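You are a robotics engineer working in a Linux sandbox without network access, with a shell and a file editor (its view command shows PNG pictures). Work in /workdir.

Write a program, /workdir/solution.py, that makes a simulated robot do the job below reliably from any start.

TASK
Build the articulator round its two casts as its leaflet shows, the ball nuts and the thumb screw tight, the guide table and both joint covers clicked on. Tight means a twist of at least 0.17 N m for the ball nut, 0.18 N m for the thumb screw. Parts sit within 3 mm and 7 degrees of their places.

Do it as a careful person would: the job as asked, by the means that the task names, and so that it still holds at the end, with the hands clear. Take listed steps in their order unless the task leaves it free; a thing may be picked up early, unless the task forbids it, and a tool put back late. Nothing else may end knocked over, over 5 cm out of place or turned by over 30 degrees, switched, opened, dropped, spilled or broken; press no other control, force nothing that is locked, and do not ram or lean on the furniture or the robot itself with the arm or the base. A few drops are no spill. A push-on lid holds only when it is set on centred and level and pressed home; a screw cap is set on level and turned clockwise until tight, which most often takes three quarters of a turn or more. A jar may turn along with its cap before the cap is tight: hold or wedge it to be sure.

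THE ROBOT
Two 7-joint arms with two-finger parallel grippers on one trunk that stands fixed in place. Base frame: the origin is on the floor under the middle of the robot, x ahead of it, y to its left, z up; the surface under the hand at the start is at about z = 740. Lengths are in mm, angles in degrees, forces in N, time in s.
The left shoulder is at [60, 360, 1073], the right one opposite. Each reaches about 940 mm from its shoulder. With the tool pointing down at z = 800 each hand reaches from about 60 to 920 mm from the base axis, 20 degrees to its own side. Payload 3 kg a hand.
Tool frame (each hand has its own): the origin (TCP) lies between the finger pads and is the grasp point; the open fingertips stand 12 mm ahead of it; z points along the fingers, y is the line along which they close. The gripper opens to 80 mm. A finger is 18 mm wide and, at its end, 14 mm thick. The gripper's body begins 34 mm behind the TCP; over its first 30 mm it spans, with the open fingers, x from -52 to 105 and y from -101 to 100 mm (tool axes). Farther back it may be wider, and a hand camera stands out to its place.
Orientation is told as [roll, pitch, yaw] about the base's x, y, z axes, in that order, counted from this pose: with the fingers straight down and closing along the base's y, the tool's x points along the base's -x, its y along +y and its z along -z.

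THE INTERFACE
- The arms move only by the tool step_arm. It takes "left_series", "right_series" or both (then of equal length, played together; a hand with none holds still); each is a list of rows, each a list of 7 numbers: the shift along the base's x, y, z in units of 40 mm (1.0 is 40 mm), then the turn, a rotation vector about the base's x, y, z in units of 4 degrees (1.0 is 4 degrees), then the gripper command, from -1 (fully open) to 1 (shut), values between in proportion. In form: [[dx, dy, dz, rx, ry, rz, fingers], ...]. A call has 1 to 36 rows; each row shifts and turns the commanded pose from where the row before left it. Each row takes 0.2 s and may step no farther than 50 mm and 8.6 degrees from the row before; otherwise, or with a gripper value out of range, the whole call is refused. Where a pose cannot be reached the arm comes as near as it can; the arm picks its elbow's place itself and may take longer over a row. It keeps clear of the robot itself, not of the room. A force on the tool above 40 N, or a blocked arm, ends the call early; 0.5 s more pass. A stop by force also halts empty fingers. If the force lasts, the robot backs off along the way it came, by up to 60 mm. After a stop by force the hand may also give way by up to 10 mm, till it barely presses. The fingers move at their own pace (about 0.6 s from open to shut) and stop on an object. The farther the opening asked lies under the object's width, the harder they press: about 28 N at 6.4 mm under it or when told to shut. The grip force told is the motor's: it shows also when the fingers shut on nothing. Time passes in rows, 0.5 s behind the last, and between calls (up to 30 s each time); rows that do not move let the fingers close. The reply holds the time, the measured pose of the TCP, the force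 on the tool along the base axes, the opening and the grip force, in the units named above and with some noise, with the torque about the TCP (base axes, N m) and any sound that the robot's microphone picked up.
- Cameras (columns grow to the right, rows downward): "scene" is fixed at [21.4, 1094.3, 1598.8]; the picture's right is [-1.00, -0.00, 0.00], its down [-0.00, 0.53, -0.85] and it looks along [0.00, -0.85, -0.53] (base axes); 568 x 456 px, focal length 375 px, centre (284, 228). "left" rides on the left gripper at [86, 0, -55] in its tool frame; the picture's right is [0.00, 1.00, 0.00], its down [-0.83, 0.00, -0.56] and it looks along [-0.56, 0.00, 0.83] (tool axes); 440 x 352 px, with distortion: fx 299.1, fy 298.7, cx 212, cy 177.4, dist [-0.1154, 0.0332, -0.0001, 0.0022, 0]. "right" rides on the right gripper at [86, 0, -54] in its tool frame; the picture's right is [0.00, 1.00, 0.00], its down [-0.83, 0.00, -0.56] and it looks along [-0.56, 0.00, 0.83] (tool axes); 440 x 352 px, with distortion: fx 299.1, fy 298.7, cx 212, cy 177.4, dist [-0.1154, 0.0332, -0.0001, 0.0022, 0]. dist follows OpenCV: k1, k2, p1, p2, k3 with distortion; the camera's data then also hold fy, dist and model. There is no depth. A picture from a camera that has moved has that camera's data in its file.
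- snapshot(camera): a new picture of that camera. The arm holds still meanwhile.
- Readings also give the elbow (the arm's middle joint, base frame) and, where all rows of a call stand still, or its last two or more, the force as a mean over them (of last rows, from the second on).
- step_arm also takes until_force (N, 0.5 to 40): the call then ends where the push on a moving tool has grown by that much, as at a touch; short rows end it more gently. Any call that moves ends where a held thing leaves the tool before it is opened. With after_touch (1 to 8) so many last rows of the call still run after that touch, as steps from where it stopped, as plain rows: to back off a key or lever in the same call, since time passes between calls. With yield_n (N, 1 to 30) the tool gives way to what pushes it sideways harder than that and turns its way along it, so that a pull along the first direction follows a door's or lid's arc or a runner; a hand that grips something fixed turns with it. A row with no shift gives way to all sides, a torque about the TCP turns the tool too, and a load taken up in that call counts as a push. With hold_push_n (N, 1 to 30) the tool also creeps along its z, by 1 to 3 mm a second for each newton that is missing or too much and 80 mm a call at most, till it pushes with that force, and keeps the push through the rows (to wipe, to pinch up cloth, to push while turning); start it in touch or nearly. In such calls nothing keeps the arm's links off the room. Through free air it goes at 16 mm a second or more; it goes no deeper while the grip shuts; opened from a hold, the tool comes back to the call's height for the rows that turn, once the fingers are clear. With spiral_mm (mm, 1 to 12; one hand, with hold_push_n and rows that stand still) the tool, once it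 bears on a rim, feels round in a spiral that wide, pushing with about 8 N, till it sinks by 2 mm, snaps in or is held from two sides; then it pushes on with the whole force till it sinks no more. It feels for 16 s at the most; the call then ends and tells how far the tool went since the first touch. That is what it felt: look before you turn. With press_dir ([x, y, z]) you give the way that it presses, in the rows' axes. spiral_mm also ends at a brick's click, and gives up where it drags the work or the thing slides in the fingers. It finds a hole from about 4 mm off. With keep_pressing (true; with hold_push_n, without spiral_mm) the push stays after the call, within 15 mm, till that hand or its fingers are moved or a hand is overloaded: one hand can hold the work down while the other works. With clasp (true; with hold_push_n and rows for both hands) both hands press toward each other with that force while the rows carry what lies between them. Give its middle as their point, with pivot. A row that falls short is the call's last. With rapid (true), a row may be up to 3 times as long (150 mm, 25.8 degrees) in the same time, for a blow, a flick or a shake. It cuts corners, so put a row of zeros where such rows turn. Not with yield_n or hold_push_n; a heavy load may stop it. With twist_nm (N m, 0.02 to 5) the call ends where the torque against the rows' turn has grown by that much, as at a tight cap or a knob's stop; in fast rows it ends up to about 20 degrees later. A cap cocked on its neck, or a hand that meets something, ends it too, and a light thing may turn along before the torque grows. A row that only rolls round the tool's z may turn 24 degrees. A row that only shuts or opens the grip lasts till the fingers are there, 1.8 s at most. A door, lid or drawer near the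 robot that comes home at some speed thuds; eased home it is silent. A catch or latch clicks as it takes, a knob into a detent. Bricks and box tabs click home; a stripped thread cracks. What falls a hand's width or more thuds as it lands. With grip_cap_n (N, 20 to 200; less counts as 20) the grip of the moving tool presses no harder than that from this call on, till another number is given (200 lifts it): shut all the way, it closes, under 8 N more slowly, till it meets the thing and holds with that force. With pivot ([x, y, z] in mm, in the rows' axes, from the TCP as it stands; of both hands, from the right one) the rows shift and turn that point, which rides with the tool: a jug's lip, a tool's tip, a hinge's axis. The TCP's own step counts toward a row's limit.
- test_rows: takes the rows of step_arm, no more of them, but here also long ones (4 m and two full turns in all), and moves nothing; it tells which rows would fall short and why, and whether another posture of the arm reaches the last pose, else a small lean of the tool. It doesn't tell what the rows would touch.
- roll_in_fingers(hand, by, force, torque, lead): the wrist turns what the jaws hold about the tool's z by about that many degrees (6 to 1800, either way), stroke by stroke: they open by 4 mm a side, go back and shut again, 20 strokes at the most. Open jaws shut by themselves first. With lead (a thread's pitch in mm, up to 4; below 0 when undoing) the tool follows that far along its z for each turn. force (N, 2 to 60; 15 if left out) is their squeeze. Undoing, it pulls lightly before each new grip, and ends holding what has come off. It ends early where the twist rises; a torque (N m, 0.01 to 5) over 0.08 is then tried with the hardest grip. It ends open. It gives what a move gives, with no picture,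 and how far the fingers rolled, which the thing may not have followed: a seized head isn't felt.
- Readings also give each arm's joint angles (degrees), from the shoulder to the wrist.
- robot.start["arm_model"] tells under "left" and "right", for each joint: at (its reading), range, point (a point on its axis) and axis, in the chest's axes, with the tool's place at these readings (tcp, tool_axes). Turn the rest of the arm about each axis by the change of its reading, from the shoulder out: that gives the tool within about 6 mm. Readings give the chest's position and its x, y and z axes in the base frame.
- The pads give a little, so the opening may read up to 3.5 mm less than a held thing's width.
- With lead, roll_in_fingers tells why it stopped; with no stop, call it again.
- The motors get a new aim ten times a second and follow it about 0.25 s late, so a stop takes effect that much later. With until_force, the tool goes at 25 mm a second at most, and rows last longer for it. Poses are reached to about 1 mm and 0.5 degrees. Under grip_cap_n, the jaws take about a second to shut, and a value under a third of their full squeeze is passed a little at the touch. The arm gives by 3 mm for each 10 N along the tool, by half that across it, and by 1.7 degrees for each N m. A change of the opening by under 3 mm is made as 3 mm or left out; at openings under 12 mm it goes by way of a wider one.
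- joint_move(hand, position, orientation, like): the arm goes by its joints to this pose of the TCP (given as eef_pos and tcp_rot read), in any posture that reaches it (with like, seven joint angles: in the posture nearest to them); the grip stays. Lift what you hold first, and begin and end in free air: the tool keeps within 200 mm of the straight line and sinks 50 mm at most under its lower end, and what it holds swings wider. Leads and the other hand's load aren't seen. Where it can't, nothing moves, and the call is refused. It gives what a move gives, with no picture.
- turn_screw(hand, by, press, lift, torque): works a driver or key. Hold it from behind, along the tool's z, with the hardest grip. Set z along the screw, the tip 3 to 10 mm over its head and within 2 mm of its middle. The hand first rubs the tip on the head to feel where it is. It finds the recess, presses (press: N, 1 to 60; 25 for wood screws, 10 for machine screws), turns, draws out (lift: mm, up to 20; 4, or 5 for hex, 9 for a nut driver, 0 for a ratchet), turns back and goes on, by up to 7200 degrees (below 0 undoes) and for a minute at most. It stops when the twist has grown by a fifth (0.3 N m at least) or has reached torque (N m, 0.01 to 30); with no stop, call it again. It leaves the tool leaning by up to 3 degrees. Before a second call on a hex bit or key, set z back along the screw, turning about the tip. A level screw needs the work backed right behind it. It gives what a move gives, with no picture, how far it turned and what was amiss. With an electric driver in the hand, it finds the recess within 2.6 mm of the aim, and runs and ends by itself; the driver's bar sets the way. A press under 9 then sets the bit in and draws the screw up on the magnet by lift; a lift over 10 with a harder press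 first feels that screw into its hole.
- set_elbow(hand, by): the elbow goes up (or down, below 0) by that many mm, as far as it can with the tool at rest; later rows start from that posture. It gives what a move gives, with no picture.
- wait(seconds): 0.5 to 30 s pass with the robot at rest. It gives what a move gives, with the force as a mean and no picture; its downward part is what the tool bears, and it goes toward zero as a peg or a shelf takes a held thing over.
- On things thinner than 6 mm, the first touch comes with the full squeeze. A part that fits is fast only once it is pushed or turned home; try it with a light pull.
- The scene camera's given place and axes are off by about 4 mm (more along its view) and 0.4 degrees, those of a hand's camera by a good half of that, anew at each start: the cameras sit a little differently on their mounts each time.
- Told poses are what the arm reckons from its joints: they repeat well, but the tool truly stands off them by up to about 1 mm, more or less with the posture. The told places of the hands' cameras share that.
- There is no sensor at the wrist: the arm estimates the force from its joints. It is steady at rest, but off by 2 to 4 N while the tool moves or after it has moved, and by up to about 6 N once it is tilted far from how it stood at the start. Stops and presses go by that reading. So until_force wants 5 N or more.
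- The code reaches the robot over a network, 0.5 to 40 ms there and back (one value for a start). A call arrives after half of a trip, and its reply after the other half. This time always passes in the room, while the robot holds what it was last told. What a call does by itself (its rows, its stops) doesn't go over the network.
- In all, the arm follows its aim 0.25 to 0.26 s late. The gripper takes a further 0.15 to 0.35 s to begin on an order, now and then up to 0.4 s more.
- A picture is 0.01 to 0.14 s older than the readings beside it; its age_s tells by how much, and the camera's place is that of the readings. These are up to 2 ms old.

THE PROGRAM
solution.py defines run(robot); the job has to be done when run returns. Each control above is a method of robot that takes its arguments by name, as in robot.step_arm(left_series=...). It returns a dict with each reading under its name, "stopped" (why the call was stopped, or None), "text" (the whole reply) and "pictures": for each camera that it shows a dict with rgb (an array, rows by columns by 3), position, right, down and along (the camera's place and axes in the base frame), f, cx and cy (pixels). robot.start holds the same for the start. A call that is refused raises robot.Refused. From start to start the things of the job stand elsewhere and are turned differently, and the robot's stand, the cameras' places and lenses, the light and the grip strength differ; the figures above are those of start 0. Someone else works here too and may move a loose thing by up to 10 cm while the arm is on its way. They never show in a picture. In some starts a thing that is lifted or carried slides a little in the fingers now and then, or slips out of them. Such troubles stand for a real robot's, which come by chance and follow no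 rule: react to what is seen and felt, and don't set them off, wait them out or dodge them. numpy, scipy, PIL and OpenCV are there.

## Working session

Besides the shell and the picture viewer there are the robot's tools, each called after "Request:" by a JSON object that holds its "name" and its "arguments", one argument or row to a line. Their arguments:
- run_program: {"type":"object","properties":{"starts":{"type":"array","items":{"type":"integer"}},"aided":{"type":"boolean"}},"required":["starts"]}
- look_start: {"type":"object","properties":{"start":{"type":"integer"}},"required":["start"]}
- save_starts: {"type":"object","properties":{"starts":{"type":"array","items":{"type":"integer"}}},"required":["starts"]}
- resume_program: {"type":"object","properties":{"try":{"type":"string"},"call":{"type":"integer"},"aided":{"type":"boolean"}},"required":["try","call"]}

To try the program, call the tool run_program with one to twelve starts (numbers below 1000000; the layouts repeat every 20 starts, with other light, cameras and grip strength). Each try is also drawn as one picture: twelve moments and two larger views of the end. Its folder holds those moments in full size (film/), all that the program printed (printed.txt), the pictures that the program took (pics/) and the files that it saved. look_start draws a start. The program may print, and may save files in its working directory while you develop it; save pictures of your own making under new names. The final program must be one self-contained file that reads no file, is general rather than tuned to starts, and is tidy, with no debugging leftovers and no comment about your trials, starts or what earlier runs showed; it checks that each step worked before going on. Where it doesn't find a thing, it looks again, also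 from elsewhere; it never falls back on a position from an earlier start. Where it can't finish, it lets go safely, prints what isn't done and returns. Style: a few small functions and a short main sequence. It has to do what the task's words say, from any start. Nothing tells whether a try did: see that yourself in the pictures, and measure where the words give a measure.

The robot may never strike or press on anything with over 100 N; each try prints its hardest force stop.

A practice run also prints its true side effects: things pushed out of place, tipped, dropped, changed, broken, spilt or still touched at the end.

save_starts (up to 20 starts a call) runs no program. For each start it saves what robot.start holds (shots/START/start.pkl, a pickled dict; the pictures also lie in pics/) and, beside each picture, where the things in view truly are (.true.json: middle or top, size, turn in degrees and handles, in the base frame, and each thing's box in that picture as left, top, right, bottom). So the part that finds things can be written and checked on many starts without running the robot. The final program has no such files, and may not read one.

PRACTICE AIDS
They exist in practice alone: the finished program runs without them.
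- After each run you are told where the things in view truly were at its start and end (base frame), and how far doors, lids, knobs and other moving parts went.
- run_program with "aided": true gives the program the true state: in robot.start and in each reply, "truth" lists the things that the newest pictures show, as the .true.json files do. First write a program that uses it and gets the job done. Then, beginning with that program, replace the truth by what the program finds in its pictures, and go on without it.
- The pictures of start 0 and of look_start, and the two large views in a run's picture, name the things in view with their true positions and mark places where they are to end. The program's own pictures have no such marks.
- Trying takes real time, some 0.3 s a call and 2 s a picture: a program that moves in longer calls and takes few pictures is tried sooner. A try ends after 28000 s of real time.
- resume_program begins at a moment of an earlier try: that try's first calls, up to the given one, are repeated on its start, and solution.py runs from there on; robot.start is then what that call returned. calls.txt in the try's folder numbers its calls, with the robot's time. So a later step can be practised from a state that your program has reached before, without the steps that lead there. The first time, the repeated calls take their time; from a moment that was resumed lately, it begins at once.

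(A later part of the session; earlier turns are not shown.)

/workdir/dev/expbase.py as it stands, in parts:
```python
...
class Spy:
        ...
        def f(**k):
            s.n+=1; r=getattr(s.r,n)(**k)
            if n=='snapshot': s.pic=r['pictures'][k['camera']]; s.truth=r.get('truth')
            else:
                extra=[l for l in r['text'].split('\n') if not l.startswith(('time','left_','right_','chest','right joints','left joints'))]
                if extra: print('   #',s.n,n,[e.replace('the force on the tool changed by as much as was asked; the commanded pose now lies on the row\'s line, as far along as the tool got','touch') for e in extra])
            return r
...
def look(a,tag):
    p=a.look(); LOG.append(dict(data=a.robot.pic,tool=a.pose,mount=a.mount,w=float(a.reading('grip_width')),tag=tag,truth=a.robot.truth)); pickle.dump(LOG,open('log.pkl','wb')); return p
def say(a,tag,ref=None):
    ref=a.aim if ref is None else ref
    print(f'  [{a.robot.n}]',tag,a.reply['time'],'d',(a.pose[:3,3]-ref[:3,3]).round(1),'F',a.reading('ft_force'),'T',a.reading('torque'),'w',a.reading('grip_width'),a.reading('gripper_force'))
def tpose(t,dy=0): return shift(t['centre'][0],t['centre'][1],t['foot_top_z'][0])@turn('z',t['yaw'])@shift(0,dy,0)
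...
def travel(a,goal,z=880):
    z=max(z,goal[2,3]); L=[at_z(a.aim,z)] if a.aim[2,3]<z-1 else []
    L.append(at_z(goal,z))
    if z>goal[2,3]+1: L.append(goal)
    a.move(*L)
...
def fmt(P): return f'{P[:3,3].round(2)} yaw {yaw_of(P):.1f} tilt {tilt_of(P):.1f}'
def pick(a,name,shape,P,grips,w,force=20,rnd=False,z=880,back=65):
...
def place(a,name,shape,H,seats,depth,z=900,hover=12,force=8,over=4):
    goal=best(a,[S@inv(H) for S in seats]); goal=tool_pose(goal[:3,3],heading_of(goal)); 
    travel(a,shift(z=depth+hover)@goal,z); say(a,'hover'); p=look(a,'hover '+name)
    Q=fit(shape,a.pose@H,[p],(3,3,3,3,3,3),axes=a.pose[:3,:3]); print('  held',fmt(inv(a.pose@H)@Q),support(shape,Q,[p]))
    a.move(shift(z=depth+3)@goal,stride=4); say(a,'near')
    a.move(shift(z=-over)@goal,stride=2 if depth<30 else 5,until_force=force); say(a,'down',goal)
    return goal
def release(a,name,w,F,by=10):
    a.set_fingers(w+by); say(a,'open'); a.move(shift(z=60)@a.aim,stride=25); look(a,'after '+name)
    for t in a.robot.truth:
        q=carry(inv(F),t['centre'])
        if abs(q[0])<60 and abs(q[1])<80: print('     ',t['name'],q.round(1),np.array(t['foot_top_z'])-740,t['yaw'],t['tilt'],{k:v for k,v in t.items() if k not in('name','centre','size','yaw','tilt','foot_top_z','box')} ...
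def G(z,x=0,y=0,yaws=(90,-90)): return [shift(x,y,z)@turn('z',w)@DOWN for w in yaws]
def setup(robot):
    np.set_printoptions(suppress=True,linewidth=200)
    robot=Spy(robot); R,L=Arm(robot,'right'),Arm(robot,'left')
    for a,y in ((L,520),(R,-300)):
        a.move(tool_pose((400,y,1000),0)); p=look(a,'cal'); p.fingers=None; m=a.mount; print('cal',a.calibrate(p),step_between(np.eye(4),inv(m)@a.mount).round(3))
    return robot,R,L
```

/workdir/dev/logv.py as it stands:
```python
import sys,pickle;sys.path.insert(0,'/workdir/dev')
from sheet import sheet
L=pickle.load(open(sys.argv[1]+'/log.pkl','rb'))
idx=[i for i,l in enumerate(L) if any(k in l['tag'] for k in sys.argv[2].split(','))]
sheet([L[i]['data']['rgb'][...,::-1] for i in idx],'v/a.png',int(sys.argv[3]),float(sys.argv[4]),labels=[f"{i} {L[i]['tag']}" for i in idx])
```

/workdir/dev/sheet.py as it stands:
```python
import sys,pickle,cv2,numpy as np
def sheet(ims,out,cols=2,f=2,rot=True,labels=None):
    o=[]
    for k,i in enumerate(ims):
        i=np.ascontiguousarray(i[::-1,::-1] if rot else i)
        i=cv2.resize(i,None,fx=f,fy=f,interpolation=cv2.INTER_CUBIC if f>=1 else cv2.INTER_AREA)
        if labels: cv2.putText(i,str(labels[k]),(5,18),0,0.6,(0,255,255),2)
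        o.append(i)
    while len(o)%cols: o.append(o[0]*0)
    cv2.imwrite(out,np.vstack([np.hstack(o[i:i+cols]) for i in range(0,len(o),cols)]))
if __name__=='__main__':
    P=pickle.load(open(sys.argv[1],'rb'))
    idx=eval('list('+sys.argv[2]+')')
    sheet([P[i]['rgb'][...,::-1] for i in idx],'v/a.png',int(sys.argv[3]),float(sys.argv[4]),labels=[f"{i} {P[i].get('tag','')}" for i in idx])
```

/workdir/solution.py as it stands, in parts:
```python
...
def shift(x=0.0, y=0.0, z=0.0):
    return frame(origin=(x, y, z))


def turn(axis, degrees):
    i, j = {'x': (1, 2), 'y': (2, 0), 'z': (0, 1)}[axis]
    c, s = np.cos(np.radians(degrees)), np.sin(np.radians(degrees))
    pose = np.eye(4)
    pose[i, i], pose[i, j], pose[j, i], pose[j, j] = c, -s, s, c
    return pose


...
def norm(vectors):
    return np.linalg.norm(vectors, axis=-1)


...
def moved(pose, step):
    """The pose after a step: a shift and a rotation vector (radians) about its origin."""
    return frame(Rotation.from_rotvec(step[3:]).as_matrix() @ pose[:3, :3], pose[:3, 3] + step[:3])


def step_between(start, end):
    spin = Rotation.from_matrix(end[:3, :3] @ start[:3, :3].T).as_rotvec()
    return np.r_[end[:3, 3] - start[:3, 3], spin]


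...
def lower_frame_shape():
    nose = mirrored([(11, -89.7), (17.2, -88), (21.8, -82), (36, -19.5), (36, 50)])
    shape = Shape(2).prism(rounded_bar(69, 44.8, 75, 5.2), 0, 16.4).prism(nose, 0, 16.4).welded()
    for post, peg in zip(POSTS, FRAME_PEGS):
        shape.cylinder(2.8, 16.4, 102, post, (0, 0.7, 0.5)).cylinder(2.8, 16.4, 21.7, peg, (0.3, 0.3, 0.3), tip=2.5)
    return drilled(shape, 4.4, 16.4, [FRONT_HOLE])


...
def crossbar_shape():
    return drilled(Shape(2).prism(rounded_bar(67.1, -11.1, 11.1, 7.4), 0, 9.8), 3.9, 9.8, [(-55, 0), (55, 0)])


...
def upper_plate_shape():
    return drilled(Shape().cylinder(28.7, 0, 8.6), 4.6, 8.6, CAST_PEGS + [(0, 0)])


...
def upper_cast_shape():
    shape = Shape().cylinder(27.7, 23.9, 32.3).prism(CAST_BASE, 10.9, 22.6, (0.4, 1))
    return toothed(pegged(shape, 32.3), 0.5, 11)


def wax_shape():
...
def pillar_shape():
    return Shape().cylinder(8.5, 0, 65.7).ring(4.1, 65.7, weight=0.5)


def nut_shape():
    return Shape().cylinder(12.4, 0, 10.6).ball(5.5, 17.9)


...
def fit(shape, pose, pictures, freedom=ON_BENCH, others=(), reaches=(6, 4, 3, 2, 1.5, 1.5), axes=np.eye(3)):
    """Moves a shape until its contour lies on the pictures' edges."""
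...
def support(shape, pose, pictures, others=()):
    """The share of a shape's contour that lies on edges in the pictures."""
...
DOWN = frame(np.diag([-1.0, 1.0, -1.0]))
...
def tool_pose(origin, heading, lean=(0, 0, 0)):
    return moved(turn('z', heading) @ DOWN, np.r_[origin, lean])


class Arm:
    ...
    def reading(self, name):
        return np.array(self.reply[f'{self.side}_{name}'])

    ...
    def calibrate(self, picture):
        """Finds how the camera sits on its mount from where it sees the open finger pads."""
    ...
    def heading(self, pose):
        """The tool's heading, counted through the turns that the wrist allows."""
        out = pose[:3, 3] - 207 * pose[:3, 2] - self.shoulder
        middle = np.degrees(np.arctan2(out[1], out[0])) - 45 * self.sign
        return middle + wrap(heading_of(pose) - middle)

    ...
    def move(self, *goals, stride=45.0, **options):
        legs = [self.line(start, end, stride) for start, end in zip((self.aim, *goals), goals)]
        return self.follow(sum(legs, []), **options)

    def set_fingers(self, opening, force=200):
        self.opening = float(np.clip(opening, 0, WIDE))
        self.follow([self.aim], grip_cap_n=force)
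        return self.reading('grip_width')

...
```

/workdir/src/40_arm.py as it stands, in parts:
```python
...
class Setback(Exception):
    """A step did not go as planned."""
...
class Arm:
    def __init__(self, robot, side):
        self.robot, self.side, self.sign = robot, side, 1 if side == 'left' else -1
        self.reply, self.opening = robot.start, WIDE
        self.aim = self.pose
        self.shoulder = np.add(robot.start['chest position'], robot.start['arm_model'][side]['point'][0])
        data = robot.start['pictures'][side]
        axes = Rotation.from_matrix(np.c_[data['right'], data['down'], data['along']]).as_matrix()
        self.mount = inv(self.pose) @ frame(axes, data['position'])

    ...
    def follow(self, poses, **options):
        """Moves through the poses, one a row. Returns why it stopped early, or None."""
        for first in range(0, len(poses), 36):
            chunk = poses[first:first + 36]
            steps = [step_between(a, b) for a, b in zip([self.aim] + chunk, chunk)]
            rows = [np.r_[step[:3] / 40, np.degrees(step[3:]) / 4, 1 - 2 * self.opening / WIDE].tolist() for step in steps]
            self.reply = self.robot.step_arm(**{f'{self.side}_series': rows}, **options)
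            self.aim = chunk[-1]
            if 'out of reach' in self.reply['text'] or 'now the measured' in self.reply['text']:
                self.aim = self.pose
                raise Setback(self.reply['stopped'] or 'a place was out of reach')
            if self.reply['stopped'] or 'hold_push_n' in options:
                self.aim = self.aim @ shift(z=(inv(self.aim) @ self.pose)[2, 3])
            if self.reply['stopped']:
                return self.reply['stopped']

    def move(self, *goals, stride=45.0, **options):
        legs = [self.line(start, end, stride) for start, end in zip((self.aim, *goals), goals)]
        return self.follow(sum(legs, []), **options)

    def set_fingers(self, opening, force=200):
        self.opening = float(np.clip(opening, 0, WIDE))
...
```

Request:
{"name": "resume_program", "arguments": {
  "try": "012_start4",
  "call": 54,
  "aided": true
}}

```text
start 4: the program crashed; ended at 118 s after 19 calls; force stops 0; side effects: ar bite broken; picture: runs/014_start4/film.png
truly, at the start (base frame, mm): lower articulator frame middle [581.0, -52.0, 791.0], turned -94.0 degrees; articulator pillar middle [680.0, -227.0, 799.0], turned -94.0 degrees; articulator pillar middle [677.0, -277.0, 799.0], turned -94.0 degrees; articulator crossbar middle [661.0, 125.0, 745.0], turned -87.0 degrees; lower mounting plate middle [727.0, -106.0, 747.0], turned -133.0 degrees; mounted lower cast middle [585.0, -194.0, 757.0], turned -74.0 degrees; wax bite record middle [430.0, 10.0, 744.0], turned 138.0 degrees; mounted upper cast middle [571.0, -293.0, 759.0], turned -97.0 degrees; upper mounting plate middle [481.0, -297.0, 745.0], turned -141.0 degrees; upper articulator frame middle [541.0, 161.0, 745.0], turned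 -90.0 degrees; incisal pin middle [673.0, -325.0, 804.0], turned -94.0 degrees; ball nut middle [281.0, 144.0, 752.0], turned 43.0 degrees; ball nut middle [437.0, -89.0, 752.0], turned -42.0 degrees; incisal guide table middle [692.0, 188.0, 749.0], turned -126.0 degrees; thumb screw middle [768.0, 130.0, 758.0], turned -33.0 degrees; joint cover middle [403.0, 123.0, 747.0], turned 119.0 degrees
truly, at the end (base frame, mm): lower articulator frame middle [580.0, -52.0, 791.0], turned -94.0 degrees; articulator pillar middle [680.0, -227.0, 799.0], turned -94.0 degrees; articulator pillar middle [677.0, -277.0, 799.0], turned -94.0 degrees; articulator crossbar middle [661.0, 125.0, 745.0], turned -87.0 degrees; mounted lower cast middle [587.0, -52.0, 783.0], turned -94.0 degrees; wax bite record middle [430.0, 10.0, 745.0], turned 138.0 degrees; upper articulator frame middle [541.0, 161.0, 745.0], turned -90.0 degrees; incisal pin middle [673.0, -325.0, 804.0], turned -94.0 degrees; ball nut middle [281.0, 144.0, 752.0], turned 43.0 degrees; thumb screw middle [768.0, 130.0, 758.0], turned -33.0 degrees; joint cover middle [403.0, 123.0, 747.0], turned 119.0 degrees; incisor section middle [651.0, 514.0, 763.0], turned -90.0 degrees; molar die middle [650.0, 472.0, 760.0], turned -90.0 degrees; premolar die middle [650.0, 556.0, 760.0], turned -90.0 degrees; screw rack middle [730.0, 60.0, 753.0], turned -90.0 degrees; single molar section middle [695.0, 514.0, 762.0], turned -90.0 degrees
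71.0 71.1 0.1 71.1 0.1
70.5 70.0 0.1 70.0 0.1
70.0 70.0 0.1 70.0 0.0
69.5 70.0 0.2 70.0 0.1
69.0 69.5 1.2 69.5 2.0
   # 19 step_arm ['heard: crack', 'stopped in row 1 (right hand): the held thing left the tool; the commanded pose is now the measured one']
Traceback (most recent call last):
  File "solution.py", line 625, in run
    R.set_fingers(w+6,20); R.set_fingers(w,20); a=(R.reading('grip_width'),R.reading('gripper_force'))
                           ~~~~~~~~~~~~~^^^^^^
  File "solution.py", line 555, in set_fingers
    self.follow([self.aim], grip_cap_n=force)
    ~~~~~~~~~~~^^^^^^^^^^^^^^^^^^^^^^^^^^^^^^
  File "solution.py", line 543, in follow
    raise Setback(self.reply['stopped'] or 'a place was out of reach')
<run_path>.Setback: stopped in row 1 (right hand): the held thing left the tool; the commanded pose is now the measured one
```

```bash
cd /workdir
cat > dev/exp3.py <<'E'
def run(robot):
    np.set_printoptions(suppress=True,linewidth=200)
    robot=Spy(robot); R,L=Arm(robot,'right'),Arm(robot,'left')
    L.move(tool_pose((400,520,1000),0))
    R.move(tool_pose((400,-300,1000),0)); p=look(R,'cal'); p.fingers=None; R.calibrate(p)
    P=tpose([t for t in robot.start['truth'] if 'wax' in t['name']][0]); sh=wax_shape()
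    def seen():
        look(R,'x'); return tpose([t for t in robot.truth if 'wax' in t['name']][0])
    for tag,gs,w in (('limb',[shift(22.5,4,13)@turn('z',k-14)@DOWN for k in (90,-90)],32),('front',G(13,y=-20.5,yaws=(0,180)),30),('across0',G(13),80)):
        R.opening=w
        g=min(gs,key=lambda g:abs(R.heading(P@g)-30))
        travel(R,P@g@shift(z=-65)); P=seen(); P=fit(sh,P,[look(R,'pre')])
        R.move(P@g@shift(z=-65),P@g,stride=25); R.set_fingers(0,20); out=[(float(R.reading('grip_width')),float(R.reading('gripper_force')))]; look(R,'closed '+tag)
        try:
            for k in range(2):
                R.move(shift(z=80)@P@g,shift(0,-60,80)@P@g@turn('z',20),shift(z=80)@P@g); out.append((float(R.reading('grip_width')),float(R.reading('gripper_force'))))
                R.reply=robot.wait(seconds=5)
            look(R,'held '+tag); R.move(P@g,stride=15)
        except Setback as e: print(e)
        print(tag,out); R.set_fingers(w)
E
cat src/[1-4]*.py dev/expbase.py dev/exp3.py > solution.py
```

```text
(no output)
```

Request:
{"name": "run_program", "arguments": {
  "starts": [4,24,10,30],
  "aided": true
}}

```text
start 4: the program ran to its end; ended at 92 s after 42 calls; force stops 0; side effects: ar bite broken; picture: runs/015_start4/film.png
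truly, at the start (base frame, mm): lower articulator frame middle [581.0, -52.0, 791.0], turned -94.0 degrees; articulator pillar middle [680.0, -227.0, 799.0], turned -94.0 degrees; articulator pillar middle [677.0, -277.0, 799.0], turned -94.0 degrees; articulator crossbar middle [661.0, 125.0, 745.0], turned -87.0 degrees; lower mounting plate middle [727.0, -106.0, 747.0], turned -133.0 degrees; mounted lower cast middle [585.0, -194.0, 757.0], turned -74.0 degrees; wax bite record middle [430.0, 10.0, 744.0], turned 138.0 degrees; mounted upper cast middle [571.0, -293.0, 759.0], turned -97.0 degrees; upper mounting plate middle [481.0, -297.0, 745.0], turned -141.0 degrees; upper articulator frame middle [541.0, 161.0, 745.0], turned -90.0 degrees; incisal pin middle [673.0, -325.0, 804.0], turned -94.0 degrees; ball nut middle [281.0, 144.0, 752.0], turned 43.0 degrees; ball nut middle [437.0, -89.0, 752.0], turned -42.0 degrees; incisal guide table middle [692.0, 188.0, 749.0], turned -126.0 degrees; thumb screw middle [768.0, 130.0, 758.0], turned -33.0 degrees; joint cover middle [403.0, 123.0, 747.0], turned 119.0 degrees
truly, at the end (base frame, mm): lower articulator frame middle [581.0, -52.0, 791.0], turned -94.0 degrees; articulator pillar middle [680.0, -227.0, 799.0], turned -94.0 degrees; articulator pillar middle [677.0, -277.0, 799.0], turned -94.0 degrees; articulator crossbar middle [661.0, 125.0, 745.0], turned -87.0 degrees; lower mounting plate middle [727.0, -106.0, 747.0], turned -133.0 degrees; wax bite record middle [431.0, 12.0, 744.0], turned 137.0 degrees; upper articulator frame middle [541.0, 161.0, 745.0], turned -90.0 degrees; incisal pin middle [673.0, -325.0, 804.0], turned -94.0 degrees; ball nut middle [281.0, 144.0, 752.0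], turned 43.0 degrees; incisal guide table middle [692.0, 188.0, 749.0], turned -126.0 degrees; thumb screw middle [768.0, 130.0, 758.0], turned -33.0 degrees; joint cover middle [403.0, 123.0, 747.0], turned 119.0 degrees; screw rack middle [730.0, 60.0, 753.0], turned -90.0 degrees; incisor section middle [651.0, 514.0, 763.0], turned -90.0 degrees; premolar die middle [650.0, 556.0, 760.0], turned -90.0 degrees; molar die middle [650.0, 472.0, 760.0], turned -90.0 degrees
limb [(15.6, 19.8), (15.6, 19.5), (15.6, 19.5)]
front [(15.2, 19.6), (15.2, 19.4), (15.2, 19.5)]
   # 36 step_arm ['heard: crack']
across0 [(60.9, 15.5), (57.9, 17.8), (57.9, 17.7)]

start 24: the program ran to its end; ended at 74 s after 37 calls; force stops 0; side effects: ar bite broken; picture: runs/015_start24/film.png
truly, at the start (base frame, mm): lower articulator frame middle [581.0, -52.0, 791.0], turned -94.0 degrees; articulator pillar middle [680.0, -227.0, 799.0], turned -94.0 degrees; articulator pillar middle [677.0, -277.0, 799.0], turned -94.0 degrees; articulator crossbar middle [661.0, 125.0, 745.0], turned -87.0 degrees; lower mounting plate middle [727.0, -106.0, 747.0], turned -133.0 degrees; mounted lower cast middle [585.0, -195.0, 757.0], turned -74.0 degrees; wax bite record middle [430.0, 10.0, 744.0], turned 138.0 degrees; mounted upper cast middle [571.0, -293.0, 759.0], turned -97.0 degrees; upper articulator frame middle [541.0, 161.0, 745.0], turned -90.0 degrees; incisal pin middle [673.0, -325.0, 804.0], turned -94.0 degrees; incisal guide table middle [692.0, 188.0, 749.0], turned -126.0 degrees; thumb screw middle [769.0, 130.0, 758.0], turned -33.0 degrees; numbered cast base middle [690.0, 340.0, 757.0], turned -90.0 degrees; pillar rack middle [677.0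, -277.0, 763.0], turned -94.0 degrees; bridge mould middle [582.0, -400.0, 753.0], turned -90.0 degrees; molar die middle [650.0, 472.0, 760.0], turned -90.0 degrees
truly, at the end (base frame, mm): lower articulator frame middle [581.0, -52.0, 791.0], turned -94.0 degrees; articulator pillar middle [680.0, -227.0, 799.0], turned -94.0 degrees; articulator pillar middle [677.0, -277.0, 799.0], turned -94.0 degrees; articulator crossbar middle [661.0, 125.0, 745.0], turned -87.0 degrees; lower mounting plate middle [727.0, -106.0, 747.0], turned -133.0 degrees; wax bite record middle [431.0, -5.0, 744.0], turned 132.0 degrees; upper articulator frame middle [541.0, 161.0, 745.0], turned -90.0 degrees; ball nut middle [281.0, 144.0, 752.0], turned 43.0 degrees; ball nut middle [437.0, -89.0, 752.0], turned -42.0 degrees; incisal guide table middle [692.0, 188.0, 749.0], turned -126.0 degrees; thumb screw middle [769.0, 130.0, 758.0], turned -33.0 degrees; screw rack middle [730.0, 60.0, 753.0], turned -90.0 degrees; incisor section middle [652.0, 514.0, 763.0], turned -90.0 degrees; molar die middle [650.0, 472.0, 760.0], turned -90.0 degrees; pillar rack middle [677.0, -277.0, 763.0], turned -94.0 degrees; single molar section middle [695.0, 514.0, 762.0], turned -90.0 degrees
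limb [(15.6, 18.5), (15.6, 18.7), (15.6, 18.5)]
   # 23 step_arm ['stopped in row 8 (right hand): the held thing left the tool; the commanded pose is now the measured one']
stopped in row 8 (right hand): the held thing left the tool; the commanded pose is now the measured one
front [(15.2, 18.6)]
   # 31 step_arm ['heard: crack']
across0 [(60.8, 15.6), (55.6, 17.1), (55.6, 16.8)]

start 10: the program ran to its end; ended at 92 s after 42 calls; force stops 0; side effects: none; picture: runs/015_start10/film.png
truly, at the start (base frame, mm): lower articulator frame middle [601.0, -70.0, 791.0], turned -87.0 degrees; articulator pillar middle [714.0, -250.0, 799.0], turned -88.0 degrees; articulator pillar middle [716.0, -300.0, 799.0], turned -88.0 degrees; articulator crossbar middle [667.0, 96.0, 745.0], turned -85.0 degrees; lower mounting plate middle [397.0, -222.0, 747.0], turned -28.0 degrees; mounted lower cast middle [638.0, -260.0, 757.0], turned -77.0 degrees; wax bite record middle [463.0, -79.0, 744.0], turned -2.0 degrees; mounted upper cast middle [525.0, -363.0, 759.0], turned -32.0 degrees; upper mounting plate middle [386.0, -323.0, 745.0], turned 108.0 degrees; upper articulator frame middle [548.0, 97.0, 745.0], turned -91.0 degrees; incisal pin middle [717.0, -349.0, 804.0], turned -88.0 degrees; ball nut middle [371.0, 63.0, 752.0], turned 138.0 degrees; ball nut middle [429.0, 4.0, 752.0], turned 87.0 degrees; incisal guide table middle [452.0, -138.0, 749.0], turned 111.0 degrees; thumb screw middle [542.0, 69.0, 764.0], turned -1.0 degrees; joint cover middle [756.0, 111.0, 747.0], turned 19.0 degrees
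truly, at the end (base frame, mm): lower articulator frame middle [601.0, -70.0, 791.0], turned -87.0 degrees; articulator crossbar middle [667.0, 96.0, 745.0], turned -85.0 degrees; lower mounting plate middle [397.0, -222.0, 747.0], turned -28.0 degrees; wax bite record middle [462.0, -80.0, 744.0], turned -2.0 degrees; upper mounting plate middle [386.0, -323.0, 745.0], turned 108.0 degrees; upper articulator frame middle [548.0, 97.0, 745.0], turned -91.0 degrees; ball nut middle [371.0, 63.0, 752.0], turned 138.0 degrees; ball nut middle [429.0, 4.0, 752.0], turned 87.0 degrees; incisal guide table middle [446.0, -165.0, 749.0], turned 131.0 degrees; thumb screw middle [542.0, 69.0, 764.0], turned -1.0 degrees; joint cover middle [756.0, 111.0, 747.0], turned 19.0 degrees; joint cover middle [599.0, -177.0, 747.0], turned -56.0 degrees; screw rack middle [730.0, 10.0, 753.0], turned -90.0 degrees; pillar rack middle [716.0, -300.0, 763.0], turned -88.0 degrees; premolar die middle [650.0, 506.0, 760.0], turned -90.0 degrees; incisor section middle [652.0, 464.0, 763.0], turned -90.0 degrees
limb [(15.8, 16.6), (15.6, 20.2), (15.6, 20.3)]
front [(15.1, 19.9), (15.1, 19.5), (15.1, 19.5)]
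across0 [(62.2, 17.0), (61.4, 17.1), (61.4, 16.7)]

start 30: the program ran to its end; ended at 91 s after 42 calls; force stops 0; side effects: ar bite broken; picture: runs/015_start30/film.png
truly, at the start (base frame, mm): lower articulator frame middle [601.0, -70.0, 791.0], turned -87.0 degrees; articulator pillar middle [714.0, -250.0, 799.0], turned -88.0 degrees; articulator pillar middle [716.0, -300.0, 799.0], turned -88.0 degrees; articulator crossbar middle [667.0, 96.0, 745.0], turned -85.0 degrees; lower mounting plate middle [397.0, -222.0, 747.0], turned -28.0 degrees; mounted lower cast middle [638.0, -260.0, 757.0], turned -77.0 degrees; wax bite record middle [463.0, -79.0, 744.0], turned -2.0 degrees; mounted upper cast middle [525.0, -363.0, 759.0], turned -32.0 degrees; upper mounting plate middle [386.0, -323.0, 745.0], turned 108.0 degrees; upper articulator frame middle [548.0, 97.0, 745.0], turned -91.0 degrees; incisal pin middle [717.0, -349.0, 804.0], turned -88.0 degrees; ball nut middle [429.0, 4.0, 752.0], turned 87.0 degrees; incisal guide table middle [452.0, -138.0, 749.0], turned 111.0 degrees; thumb screw middle [542.0, 69.0, 764.0], turned -1.0 degrees; joint cover middle [756.0, 111.0, 747.0], turned 19.0 degrees; joint cover middle [599.0, -177.0, 747.0], turned -56.0 degrees
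truly, at the end (base frame, mm): lower articulator frame middle [601.0, -70.0, 791.0], turned -87.0 degrees; articulator pillar middle [714.0, -250.0, 799.0], turned -88.0 degrees; articulator pillar middle [716.0, -300.0, 799.0], turned -88.0 degrees; articulator crossbar middle [667.0, 96.0, 745.0], turned -85.0 degrees; lower mounting plate middle [397.0, -222.0, 747.0], turned -28.0 degrees; mounted lower cast middle [638.0, -260.0, 757.0], turned -77.0 degrees; wax bite record middle [462.0, -78.0, 744.0], turned -5.0 degrees; mounted upper cast middle [525.0, -363.0, 759.0], turned -32.0 degrees; upper mounting plate middle [386.0, -323.0, 745.0], turned 108.0 degrees; upper articulator frame middle [548.0, 97.0, 745.0], turned -91.0 degrees; incisal pin middle [717.0, -349.0, 804.0], turned -88.0 degrees; ball nut middle [429.0, 4.0, 752.0], turned 87.0 degrees; incisal guide table middle [452.0, -144.0, 749.0], turned 122.0 degrees; thumb screw middle [542.0, 69.0, 764.0], turned -1.0 degrees; joint cover middle [756.0, 111.0, 747.0], turned 19.0 degrees; joint cover middle [599.0, -177.0, 747.0], turned -56.0 degrees
limb [(15.7, 18.1), (15.7, 18.3), (15.7, 17.6)]
front [(15.0, 19.1), (15.0, 19.9), (15.0, 19.5)]
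across0 [(60.5, 16.1), (55.7, 16.5), (55.7, 16.5)]
```

```bash
cd /workdir
python - <<'E'
s=open('/workdir/src/40_arm.py').read()
a=s.index("            self.aim = chunk[-1]\n"); b=s.index("    def move(")
s=s[:a]+'''            self.aim = chunk[-1]
            if 'out of reach' in self.reply['text'] or 'now the measured' in self.reply['text']:
                self.reckon(afresh=True)
                raise Setback(self.reply['stopped'] or 'a place was out of reach')
            if self.reply['stopped'] or 'hold_push_n' in options:
                self.reckon(afresh=True)
                return self.reply['stopped']

    def reckon(self, afresh=False):
        """The commanded pose isn't told, so it is estimated as a running mean of the readings."""
        self.readings = 1 if afresh else min(self.readings + 1, 5)
        self.aim = moved(self.aim, step_between(self.aim, self.pose) / self.readings)

'''+s[b:]
s=s.replace("        return self.follow(sum(legs, []), **options)\n","""        stopped = self.follow(sum(legs, []), **options)
        if not options:
            self.reckon()
        return stopped
""").replace("        self.aim = self.pose\n        self.shoulder","        self.aim, self.readings = self.pose, 3\n        self.shoulder")
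open('/workdir/src/40_arm.py','w').write(s)
s=open('/workdir/dev/expbase.py').read()
s=s.replace("if abs(q[0])<60 and abs(q[1])<80:","if abs(q[0])<60 and abs(q[1])<80 and t['name']==name:")
s+='''
def find_frame(R,T):
    F=tpose(T['lower articulator frame'][0],7.5); LF=lower_frame_shape(); P=[]
    for h in (-50,50):
        travel(R,tool_pose(F[:3,3]+(0,0,190),h)); P.append(look(R,'frame'))
    F=fit(LF,F,P); print('frame',fmt(F),support(LF,F,P)); return F
def truths(robot):
    T={}
    for c in ('scene','left','right'):
        for t in robot.snapshot(camera=c)['truth']:
            if not any(norm(np.subtract(t['centre'],u['centre']))<3 for u in T.get(t['name'],[])): T.setdefault(t['name'],[]).append(t)
    return T
'''
s=s.replace("a.move(tool_pose((400,y,1000),0)); p=","a.opening=80; travel(a,tool_pose((400,y,1000),0)); p=")
open('/workdir/dev/expbase.py','w').write(s)
E
cat > dev/exp4.py <<'E'
def run(robot):
    robot,R,L=setup(robot); T=truths(robot); F=find_frame(R,T)
    S=lambda x,y,z,ys=(0,):[F@shift(x,y,z)@turn('z',w) for w in ys]
    allw=range(0,360,15); R0=R
    for name,k,shape,gr,w,seats,depth,rnd in [
      ('wax bite record',0,wax_shape(),[shift(22.5,4,13)@turn('z',k-14)@DOWN for k in (90,-90)],16,S(0,-.8,57),5,0),
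      ('mounted upper cast',0,upper_cast_shape(),G(36),56,S(0,0,62),5,0),
      ('upper mounting plate',0,upper_plate_shape(),G(13.5),58,S(0,0,95,(0,180)),6,0),
      ('articulator pillar',0,pillar_shape(),G(64,yaws=(0,)),18,S(55,60,17,allw),85,1),
      ('articulator pillar',1,pillar_shape(),G(64,yaws=(60,)),18,S(-55,60,17,allw),85,1),
      ('articulator crossbar',0,crossbar_shape(),G(13.5,x=20,yaws=(0,180)),18,S(0,60,83,(0,180)),19,0),
      ('ball nut',1,nut_shape(),G(13.5,yaws=(0,)),25,S(55,60,93,allw),9,1)]:
        P=tpose(sorted(T[name],key=lambda t:-t['centre'][1])[k]); R=R0 if norm((P[:3,3]-R0.shoulder)[:2])<730 else L
        if R is L: travel(R0,tool_pose((400,-500,950),0))
        H,g=pick(R,name,shape,P,gr,w,20 if 'wax' in name else 200,rnd,z=920)
        goal=place(R,name,shape,H,seats,depth,z=950)
        if 'nut' in name: break
        release(R,name,w,F)
        if R is L: travel(L,tool_pose((400,500,950),0))
    print(F[:3,3])
E
cat src/[1-4]*.py dev/expbase.py dev/exp4.py > solution.py
```

```text
(no output)
```

Request:
{"name": "resume_program", "arguments": {
  "try": "012_start4",
  "call": 50,
  "aided": true
}}

```text
start 4: the program ran to its end; ended at 229 s after 103 calls; force stops 0; side effects: ar nut1 is still touched; picture: runs/016_start4/film.png
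truly, at the start (base frame, mm): lower articulator frame middle [581.0, -52.0, 791.0], turned -94.0 degrees; articulator pillar middle [680.0, -227.0, 799.0], turned -94.0 degrees; articulator pillar middle [677.0, -277.0, 799.0], turned -94.0 degrees; articulator crossbar middle [661.0, 125.0, 745.0], turned -87.0 degrees; lower mounting plate middle [727.0, -106.0, 747.0], turned -133.0 degrees; mounted lower cast middle [585.0, -194.0, 757.0], turned -74.0 degrees; wax bite record middle [430.0, 10.0, 744.0], turned 138.0 degrees; mounted upper cast middle [571.0, -293.0, 759.0], turned -97.0 degrees; upper mounting plate middle [481.0, -297.0, 745.0], turned -141.0 degrees; upper articulator frame middle [541.0, 161.0, 745.0], turned -90.0 degrees; incisal pin middle [673.0, -325.0, 804.0], turned -94.0 degrees; ball nut middle [281.0, 144.0, 752.0], turned 43.0 degrees; ball nut middle [437.0, -89.0, 752.0], turned -42.0 degrees; incisal guide table middle [692.0, 188.0, 749.0], turned -126.0 degrees; thumb screw middle [768.0, 130.0, 758.0], turned -33.0 degrees; joint cover middle [403.0, 123.0, 747.0], turned 119.0 degrees
truly, at the end (base frame, mm): lower articulator frame middle [580.0, -52.0, 791.0], turned -94.0 degrees; articulator pillar middle [643.0, -112.0, 790.0], turned -68.0 degrees; articulator pillar middle [651.0, -2.0, 790.0], turned -128.0 degrees; articulator crossbar middle [647.0, -57.0, 828.0], turned -94.0 degrees; lower mounting plate middle [587.0, -53.0, 764.0], turned -94.0 degrees; mounted lower cast middle [587.0, -53.0, 783.0], turned -94.0 degrees; wax bite record middle [586.0, -52.0, 801.0], turned -95.0 degrees; mounted upper cast middle [586.0, -53.0, 821.0], turned -93.0 degrees; upper mounting plate middle [586.0,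 -52.0, 840.0], turned -94.0 degrees; upper articulator frame middle [541.0, 161.0, 745.0], turned -90.0 degrees; incisal pin middle [673.0, -325.0, 804.0], turned -94.0 degrees; ball nut middle [281.0, 144.0, 752.0], turned 43.0 degrees; ball nut middle [643.0, -111.0, 851.0], turned -15.0 degrees; incisal guide table middle [515.0, -48.0, 758.0], turned -146.0 degrees; thumb screw middle [768.0, 130.0, 758.0], turned -33.0 degrees; joint cover middle [403.0, 123.0, 747.0], turned 119.0 degrees
 [70] closed 172.3 d [-0.2 -0.3  0.4] F [0.3 1.  1. ] T [ 0.08 -0.02  0.11] w 17.2 33.2
  closed [ 675.92 -276.34  766.  ] yaw 0.0 tilt 0.0 0.6026968568964358 in hand [-0.03  0.16 -0.5 ] yaw -0.2 tilt 0.1
  [72] hover 176.3 d [-0.   0.3  0.1] F [-0.1  0.7  1.5] T [0.12 0.06 0.06] w 17.2 33.2
  held [-0.27 -0.78  1.23] yaw 0.0 tilt 1.3 0.6619217773908427
  [74] near 177.9 d [ 0.1 -0.3  0.6] F [-0.1  1.  -0.5] T [ 0.06 -0.19 -0.14] w 17.2 32.6
  [75] down 182.6 d [ 0.3  0.2 -0.1] F [-2.   0.1  6.2] T [-0.02  0.09  0.06] w 17.2 32.5
  [76] open 184.2 d [0.3 0.1 3.9] F [0.3 1.1 0.1] T [0.04 0.02 0.07] w 28.2 0.1
      articulator pillar [55.2 61.3 50. ] [17. 83.] -68.0 0 {}
      articulator pillar [-55.   61.4  50. ] [17. 83.] -128.0 0 {}
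PICK articulator crossbar
  seen [661.08 124.34 740.  ] yaw -87.3 tilt 0.0 0.7506265954304302
  [82] at grip 196.1 d [-0.6 -0.3 -0. ] F [-0.8 -0.5 -0.3] T [-0.02 -0.32  0.1 ] w 38.5 0.0
  [84] closed 197.4 d [-0.6 -0.3  0.2] F [-0.8 -0.5 -0.2] T [-0.02 -0.31  0.11] w 21.8 33.3
  closed [660.55 124.12 740.  ] yaw -87.8 tilt 0.0 0.7381066559362992 in hand [-0.09  0.12 -0.27] yaw -0.3 tilt 0.2
  [86] hover 201.6 d [ 0.2 -0.5 -0. ] F [0.3 0.2 0.1] T [-0.13 -0.08  0.13] w 21.8 32.6
  held [ 0.02  0.08 -0.22] yaw 0.0 tilt 0.7 0.5451951971835713
  [88] near 203.2 d [-0.1 -0.3  0.1] F [-0.3  0.7 -0.5] T [-0.26 -0.2   0.16] w 21.8 33.3
   # 89 step_arm ['stopped in row 16 (left hand): touch']
  [89] down 207.2 d [ 0.3 -0.8 -0.2] F [-0.5 -0.6  1.2] T [ 0.08 -0.05  0.16] w 21.8 32.8
  [90] open 208.1 d [-0.9  0.8  0. ] F [ 0.1 -0.3  0.8] T [-0.02 -0.07  0.14] w 27.7 0.1
      articulator crossbar [ 0.2 59.8 88. ] [83. 93.] -94.0 0 {}
PICK ball nut
  seen [436.53 -89.5  740.  ] yaw -0.0 tilt 0.0 0.6809414518266802
  [96] at grip 219.9 d [-0.1 -0.4  0.5] F [-0.1 -0.9  0.1] T [ 0.31 -0.05 -0.24] w 45.1 0.1
  [98] closed 221.1 d [-0.2 -0.4  0.3] F [-0.1 -0.9  0.2] T [ 0.31 -0.04 -0.23] w 24.2 32.7
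  closed [436.98 -89.89 740.  ] yaw -0.0 tilt 0.0 0.6021922259704832 in hand [ 0.68  0.15 -0.4 ] yaw -0.0 tilt 0.2
  [100] hover 225.3 d [-0.1  0.2  0.2] F [-0.3  2.  -1.3] T [-0.1  -0.13  0.02] w 24.2 33.3
  held [ 0.23 -0.12  0.13] yaw 0.0 tilt 1.2 0.6394679100237634
  [102] near 226.9 d [-0.2  0.1  0.4] F [ 0.9  2.1 -0.1] T [-0.07  0.2   0.04] w 24.2 33.1
   # 103 step_arm ['stopped in row 8 (right hand): touch']
  [103] down 229.0 d [ 0.  -0.1  5.6] F [ 0.8  2.3 -0.7] T [-0.09  0.   -0.1 ] w 24.2 32.8
[586.30557993 -52.08907255 740.00068266]
```

```bash
cd /workdir && cat $(ls -d runs/* | tail -1)/printed.txt | grep -v "at grip\|\] open\|\] hover" | cut -c1-170 | head -64
```

```text
cal 0.8066418921763612 [-1.365  0.105  4.678 -0.     0.     0.002]
cal 0.8359589702234372 [ 0.506  0.183  7.369  0.    -0.     0.   ]
frame [586.31 -52.09 740.  ] yaw -93.6 tilt 0.0 0.49440012090364116
PICK wax bite record
  seen [429.46  10.52 740.  ] yaw 137.7 tilt 0.0 0.808532891300807
  [18] closed 95.6 d [ 0.2 -0.1 -0.2] F [-0.4  0.3  0.3] T [ 0.23 -0.08  0.  ] w 15.8 20.1
  closed [430.03  10.3  740.  ] yaw 137.6 tilt 0.0 0.6693007894667502 in hand [-0.27 -0.18  0.18] yaw -0.0 tilt 0.1
  held [-0.    0.05 -0.04] yaw 0.1 tilt 0.1 0.7875643690016267
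  [22] near 103.7 d [-0.  -0.  -0.3] F [ 0.3  0.8 -0.4] T [0.11 0.08 0.12] w 15.8 19.5
   # 23 step_arm ['stopped in row 8 (right hand): touch']
  [23] down 106.1 d [ 0.2  0.6 -0.7] F [-0.2 -0.1 -0.8] T [ 0.26 -0.22  0.12] w 15.8 19.4
      wax bite record [-0.1  0.7 61. ] [57. 66.] -94.0 0 {}
PICK mounted upper cast
  seen [ 571.39 -292.91  740.  ] yaw -97.4 tilt 0.0 0.7165498928596143
  [31] closed 118.8 d [-0.1 -0.6 -0.2] F [-0.2  0.5 -0.4] T [ 0.11 -0.12  0.  ] w 55.4 33.0
  closed [ 571.1  -293.68  740.  ] yaw -98.6 tilt 0.0 0.572431453617304 in hand [ 0.01 -0.07  0.3 ] yaw -1.4 tilt 0.2
  held [ 0.14 -0.15  0.15] yaw 0.4 tilt 0.3 0.5442964455569848
  [35] near 124.9 d [ 0.1 -0.2 -0.1] F [-1.1 -0.5 -0.1] T [ 0.19 -0.14 -0.02] w 55.4 33.2
   # 36 step_arm ['stopped in row 8 (right hand): touch']
  [36] down 126.9 d [0.2 0.4 0.4] F [-0.7  0.   1.3] T [ 0.   -0.05  0.13] w 55.4 33.7
      mounted upper cast [-0.1  0.7 81. ] [ 62. 101.] -92.0 0 {}
PICK upper mounting plate
  seen [ 480.51 -296.71  740.  ] yaw -141.3 tilt 0.0 0.8302519471631016
  [44] closed 136.8 d [ 0.1 -0.3 -0.3] F [-0.3  0.5  1.2] T [ 0.07 -0.06  0.12] w 56.8 32.5
  closed [ 480.06 -296.45  740.  ] yaw -140.9 tilt 0.0 0.6420974702980093 in hand [ 0.09 -0.91  0.4 ] yaw 0.2 tilt 0.0
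  held [-0.08  0.45 -0.24] yaw 0.1 tilt 0.3 0.6704559654805679
  [48] near 142.9 d [ 0.2 -0.1  0.4] F [1.3 0.6 0.3] T [ 0.2  -0.02  0.05] w 56.8 33.0
   # 49 step_arm ['stopped in row 8 (right hand): touch']
  [49] down 145.1 d [ 0.4 -0.   0.5] F [0.4 1.3 0.8] T [-0.02  0.29  0.19] w 56.8 32.9
      upper mounting plate [ -0.2   1.7 100. ] [ 95. 105.] -94.0 0 {}
PICK articulator pillar
  seen [ 679.73 -226.64  766.  ] yaw 0.0 tilt 0.0 0.5797631321720258
  [57] closed 153.9 d [-0.5  0.1 -0. ] F [ 0.7  0.3 -0.8] T [0.1  0.01 0.08] w 16.9 32.9
  closed [ 679.77 -226.24  766.  ] yaw 0.0 tilt 0.0 0.5021495056173457 in hand [ 0.78  0.37 -0.1 ] yaw -0.2 tilt 0.1
  held [-1.23 -0.    1.74] yaw -0.0 tilt 1.5 0.6815349178864604
  [61] near 158.9 d [ 0.  -0.1 -0.1] F [ 0.9  0.8 -1.2] T [-0.15 -0.04 -0.04] w 16.9 32.8
  [62] down 163.7 d [ 0.1  0.5 -0.7] F [1.4 1.7 4. ] T [-0.01 -0.06  0.11] w 16.9 33.1
      articulator pillar [55.2 61.3 50. ] [17. 83.] -68.0 0 {}
PICK articulator pillar
  seen [ 676.21 -276.22  766.  ] yaw 0.0 tilt 0.0 0.6300052158793178
  [70] closed 172.3 d [-0.2 -0.3  0.4] F [0.3 1.  1. ] T [ 0.08 -0.02  0.11] w 17.2 33.2
  closed [ 675.92 -276.34  766.  ] yaw 0.0 tilt 0.0 0.6026968568964358 in hand [-0.03  0.16 -0.5 ] yaw -0.2 tilt 0.1
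  held [-0.27 -0.78  1.23] yaw 0.0 tilt 1.3 0.6619217773908427
  [74] near 177.9 d [ 0.1 -0.3  0.6] F [-0.1  1.  -0.5] T [ 0.06 -0.19 -0.14] w 17.2 32.6
  [75] down 182.6 d [ 0.3  0.2 -0.1] F [-2.   0.1  6.2] T [-0.02  0.09  0.06] w 17.2 32.5
      articulator pillar [55.2 61.3 50. ] [17. 83.] -68.0 0 {}
      articulator pillar [-55.   61.4  50. ] [17. 83.] -128.0 0 {}
PICK articulator crossbar
  seen [661.08 124.34 740.  ] yaw -87.3 tilt 0.0 0.7506265954304302
  [84] closed 197.4 d [-0.6 -0.3  0.2] F [-0.8 -0.5 -0.2] T [-0.02 -0.31  0.11] w 21.8 33.3
  closed [660.55 124.12 740.  ] yaw -87.8 tilt 0.0 0.7381066559362992 in hand [-0.09  0.12 -0.27] yaw -0.3 tilt 0.2
  held [ 0.02  0.08 -0.22] yaw 0.0 tilt 0.7 0.5451951971835713
  [88] near 203.2 d [-0.1 -0.3  0.1] F [-0.3  0.7 -0.5] T [-0.26 -0.2   0.16] w 21.8 33.3
   # 89 step_arm ['stopped in row 16 (left hand): touch']
  [89] down 207.2 d [ 0.3 -0.8 -0.2] F [-0.5 -0.6  1.2] T [ 0.08 -0.05  0.16] w 21.8 32.8
      articulator crossbar [ 0.2 59.8 88. ] [83. 93.] -94.0 0 {}
PICK ball nut
  seen [436.53 -89.5  740.  ] yaw -0.0 tilt 0.0 0.6809414518266802
  [98] closed 221.1 d [-0.2 -0.4  0.3] F [-0.1 -0.9  0.2] T [ 0.31 -0.04 -0.23] w 24.2 32.7
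  closed [436.98 -89.89 740.  ] yaw -0.0 tilt 0.0 0.6021922259704832 in hand [ 0.68  0.15 -0.4 ] yaw -0.0 tilt 0.2
  held [ 0.23 -0.12  0.13] yaw 0.0 tilt 1.2 0.6394679100237634
  [102] near 226.9 d [-0.2  0.1  0.4] F [ 0.9  2.1 -0.1] T [-0.07  0.2   0.04] w 24.2 33.1
   # 103 step_arm ['stopped in row 8 (right hand): touch']
  [103] down 229.0 d [ 0.  -0.1  5.6] F [ 0.8  2.3 -0.7] T [-0.09  0.   -0.1 ] w 24.2 32.8
```

```bash
cd /workdir
tail -2 runs/016_start4/calls.txt
cat > dev/exp5.py <<'E'
def run(robot):
    np.set_printoptions(suppress=True,linewidth=200)
    robot=Spy(robot); R=Arm(robot,'right'); R.opening=0; ref=R.pose
    def st(tag):
        look(R,tag); t=[t for t in robot.truth if t['name']=='ball nut' and t['centre'][2]>800]; f=[t for t in robot.truth if 'lower art' in t['name']]
        say(R,tag+f' hd {R.heading(R.pose):.0f} nut {t and (t[0]["foot_top_z"][0],t[0]["yaw"])} fr {f and f[0]["yaw"]}',ref)
    st('start')
    for k in range(3):
        R.follow([R.aim@turn('z',10*i) for i in range(1,5)],hold_push_n=6); st('turn')
    for k in range(3):
        t=time.time(); R.reply=robot.roll_in_fingers(hand='right',by=720,force=30,torque=0.22,lead=2); print(time.time()-t); st('roll')
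E
cat src/[1-4]*.py dev/expbase.py dev/exp5.py > solution.py
```

```text
152 226.9 s step_arm
153 229.0 s step_arm
```

Request:
{"name": "resume_program", "arguments": {
  "try": "016_start4",
  "call": 153,
  "aided": true
}}

```text
start 4: the program ran to its end; ended at 391 s after 15 calls; force stops 0; side effects: none; picture: runs/017_start4/film.png
truly, at the start (base frame, mm): lower articulator frame middle [581.0, -52.0, 791.0], turned -94.0 degrees; articulator pillar middle [680.0, -227.0, 799.0], turned -94.0 degrees; articulator pillar middle [677.0, -277.0, 799.0], turned -94.0 degrees; articulator crossbar middle [661.0, 125.0, 745.0], turned -87.0 degrees; lower mounting plate middle [727.0, -106.0, 747.0], turned -133.0 degrees; mounted lower cast middle [585.0, -194.0, 757.0], turned -74.0 degrees; wax bite record middle [430.0, 10.0, 744.0], turned 138.0 degrees; mounted upper cast middle [571.0, -293.0, 759.0], turned -97.0 degrees; upper mounting plate middle [481.0, -297.0, 745.0], turned -141.0 degrees; upper articulator frame middle [541.0, 161.0, 745.0], turned -90.0 degrees; incisal pin middle [673.0, -325.0, 804.0], turned -94.0 degrees; ball nut middle [281.0, 144.0, 752.0], turned 43.0 degrees; ball nut middle [437.0, -89.0, 752.0], turned -42.0 degrees; incisal guide table middle [692.0, 188.0, 749.0], turned -126.0 degrees; thumb screw middle [768.0, 130.0, 758.0], turned -33.0 degrees; joint cover middle [403.0, 123.0, 747.0], turned 119.0 degrees
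truly, at the end (base frame, mm): lower articulator frame middle [579.0, -54.0, 791.0], turned -95.0 degrees; articulator pillar middle [642.0, -114.0, 790.0], turned -69.0 degrees; articulator pillar middle [651.0, -5.0, 790.0], turned -129.0 degrees; articulator crossbar middle [647.0, -59.0, 828.0], turned -94.0 degrees; lower mounting plate middle [587.0, -54.0, 764.0], turned -95.0 degrees; mounted lower cast middle [587.0, -55.0, 783.0], turned -95.0 degrees; wax bite record middle [587.0, -54.0, 801.0], turned -95.0 degrees; mounted upper cast middle [587.0, -54.0, 821.0], turned -94.0 degrees; upper mounting plate middle [588.0, -54.0, 840.0], turned -95.0 degrees; upper articulator frame middle [541.0, 161.0, 745.0], turned -90.0 degrees; ball nut middle [281.0, 144.0, 752.0], turned 43.0 degrees; ball nut middle [642.0, -114.0, 845.0], turned -21.0 degrees; incisal guide table middle [515.0, -49.0, 758.0], turned -147.0 degrees; thumb screw middle [768.0, 130.0, 758.0], turned -33.0 degrees; joint cover middle [403.0, 123.0, 747.0], turned 119.0 degrees; joint cover middle [477.0, -161.0, 747.0], turned 93.0 degrees
  [3] start hd 27 nut (839.0, -15.0) fr -94.0 229.0 d [0. 0. 0.] F [ 0.8  2.3 -0.7] T [-0.09  0.   -0.1 ] w 24.2 33.5
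  [5] turn hd -13 nut (839.0, -55.0) fr -94.0 230.5 d [ 0.   0.2 -0.2] F [-2.3 -1.8  4. ] T [0.22 0.16 0.  ] w 24.2 33.3
  [7] turn hd -54 nut (838.0, -95.0) fr -94.0 231.9 d [ 0.1  0.4 -0.3] F [1.5 2.4 2.9] T [-0.06 -0.17 -0.04] w 24.2 33.0
  [9] turn hd -94 nut (838.0, -135.0) fr -94.0 233.3 d [ 0.3  0.5 -0.4] F [0.9 1.1 5.1] T [0.03 0.11 0.01] w 24.2 32.6
   # 10 roll_in_fingers ['fingers rolled: 720.0', 'strokes: 5']
109.58162117004395
  [11] roll hd -94 nut (836.0, -135.0) fr -94.0 283.2 d [-0.6 -0.5 -2.8] F [ 0.7  1.5 -0.4] T [-0.07  0.07 -0.06] w 38.3 0.1
   # 12 roll_in_fingers ['fingers rolled: 720.0', 'strokes: 5']
100.23044347763062
  [13] roll hd -95 nut (834.0, -132.0) fr -94.0 333.2 d [-0.5 -0.8 -4.9] F [ 0.8  0.9 -0.3] T [ 0.09  0.2  -0.1 ] w 38.1 0.2
   # 14 roll_in_fingers ['fingers rolled: 613.0', 'strokes: 6', 'stopped: the twist at the wrist rose to the torque asked for']
147.28960275650024
  [15] roll hd 47 nut (833.0, -21.0) fr -95.0 391.2 d [-0.7 -2.6 -6.4] F [ 0.4  0.6 -0.4] T [0.1  0.   0.03] w 37.6 0.0
```

```bash
cd /workdir
tail -1 runs/017_start4/calls.txt
cat > dev/exp6.py <<'E'
def run(robot):
    np.set_printoptions(suppress=True,linewidth=200)
    robot=Spy(robot); R=Arm(robot,'right'); R.opening=38; ref=R.pose
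    def st(tag):
        look(R,tag); t=[t for t in robot.truth if t['name']=='ball nut' and t['centre'][2]>800]; f=[t for t in robot.truth if 'crossbar' in t['name']]
        print(tag,f'hd {R.heading(R.pose):.1f} nut {t and t[0]["yaw"]} fr {f and f[0]["yaw"]}',R.reading('ft_force'),R.reading('torque')[2])
    for k in range(3): R.follow([R.aim@turn('z',-4)]); st('back')
    for k in range(3): R.follow([R.aim@turn('z',4)]); st('free')
    R.set_fingers(0); st('shut')
    for k in range(10): R.follow([R.aim@turn('z',3)]); st('turn')
    for k in range(8): R.follow([R.aim@turn('z',i) for i in range(0,5)],hold_push_n=25,keep_pressing=True); st('push')
E
cat src/[1-4]*.py dev/expbase.py dev/exp6.py > solution.py
```

```text
168 391.3 s snapshot
```

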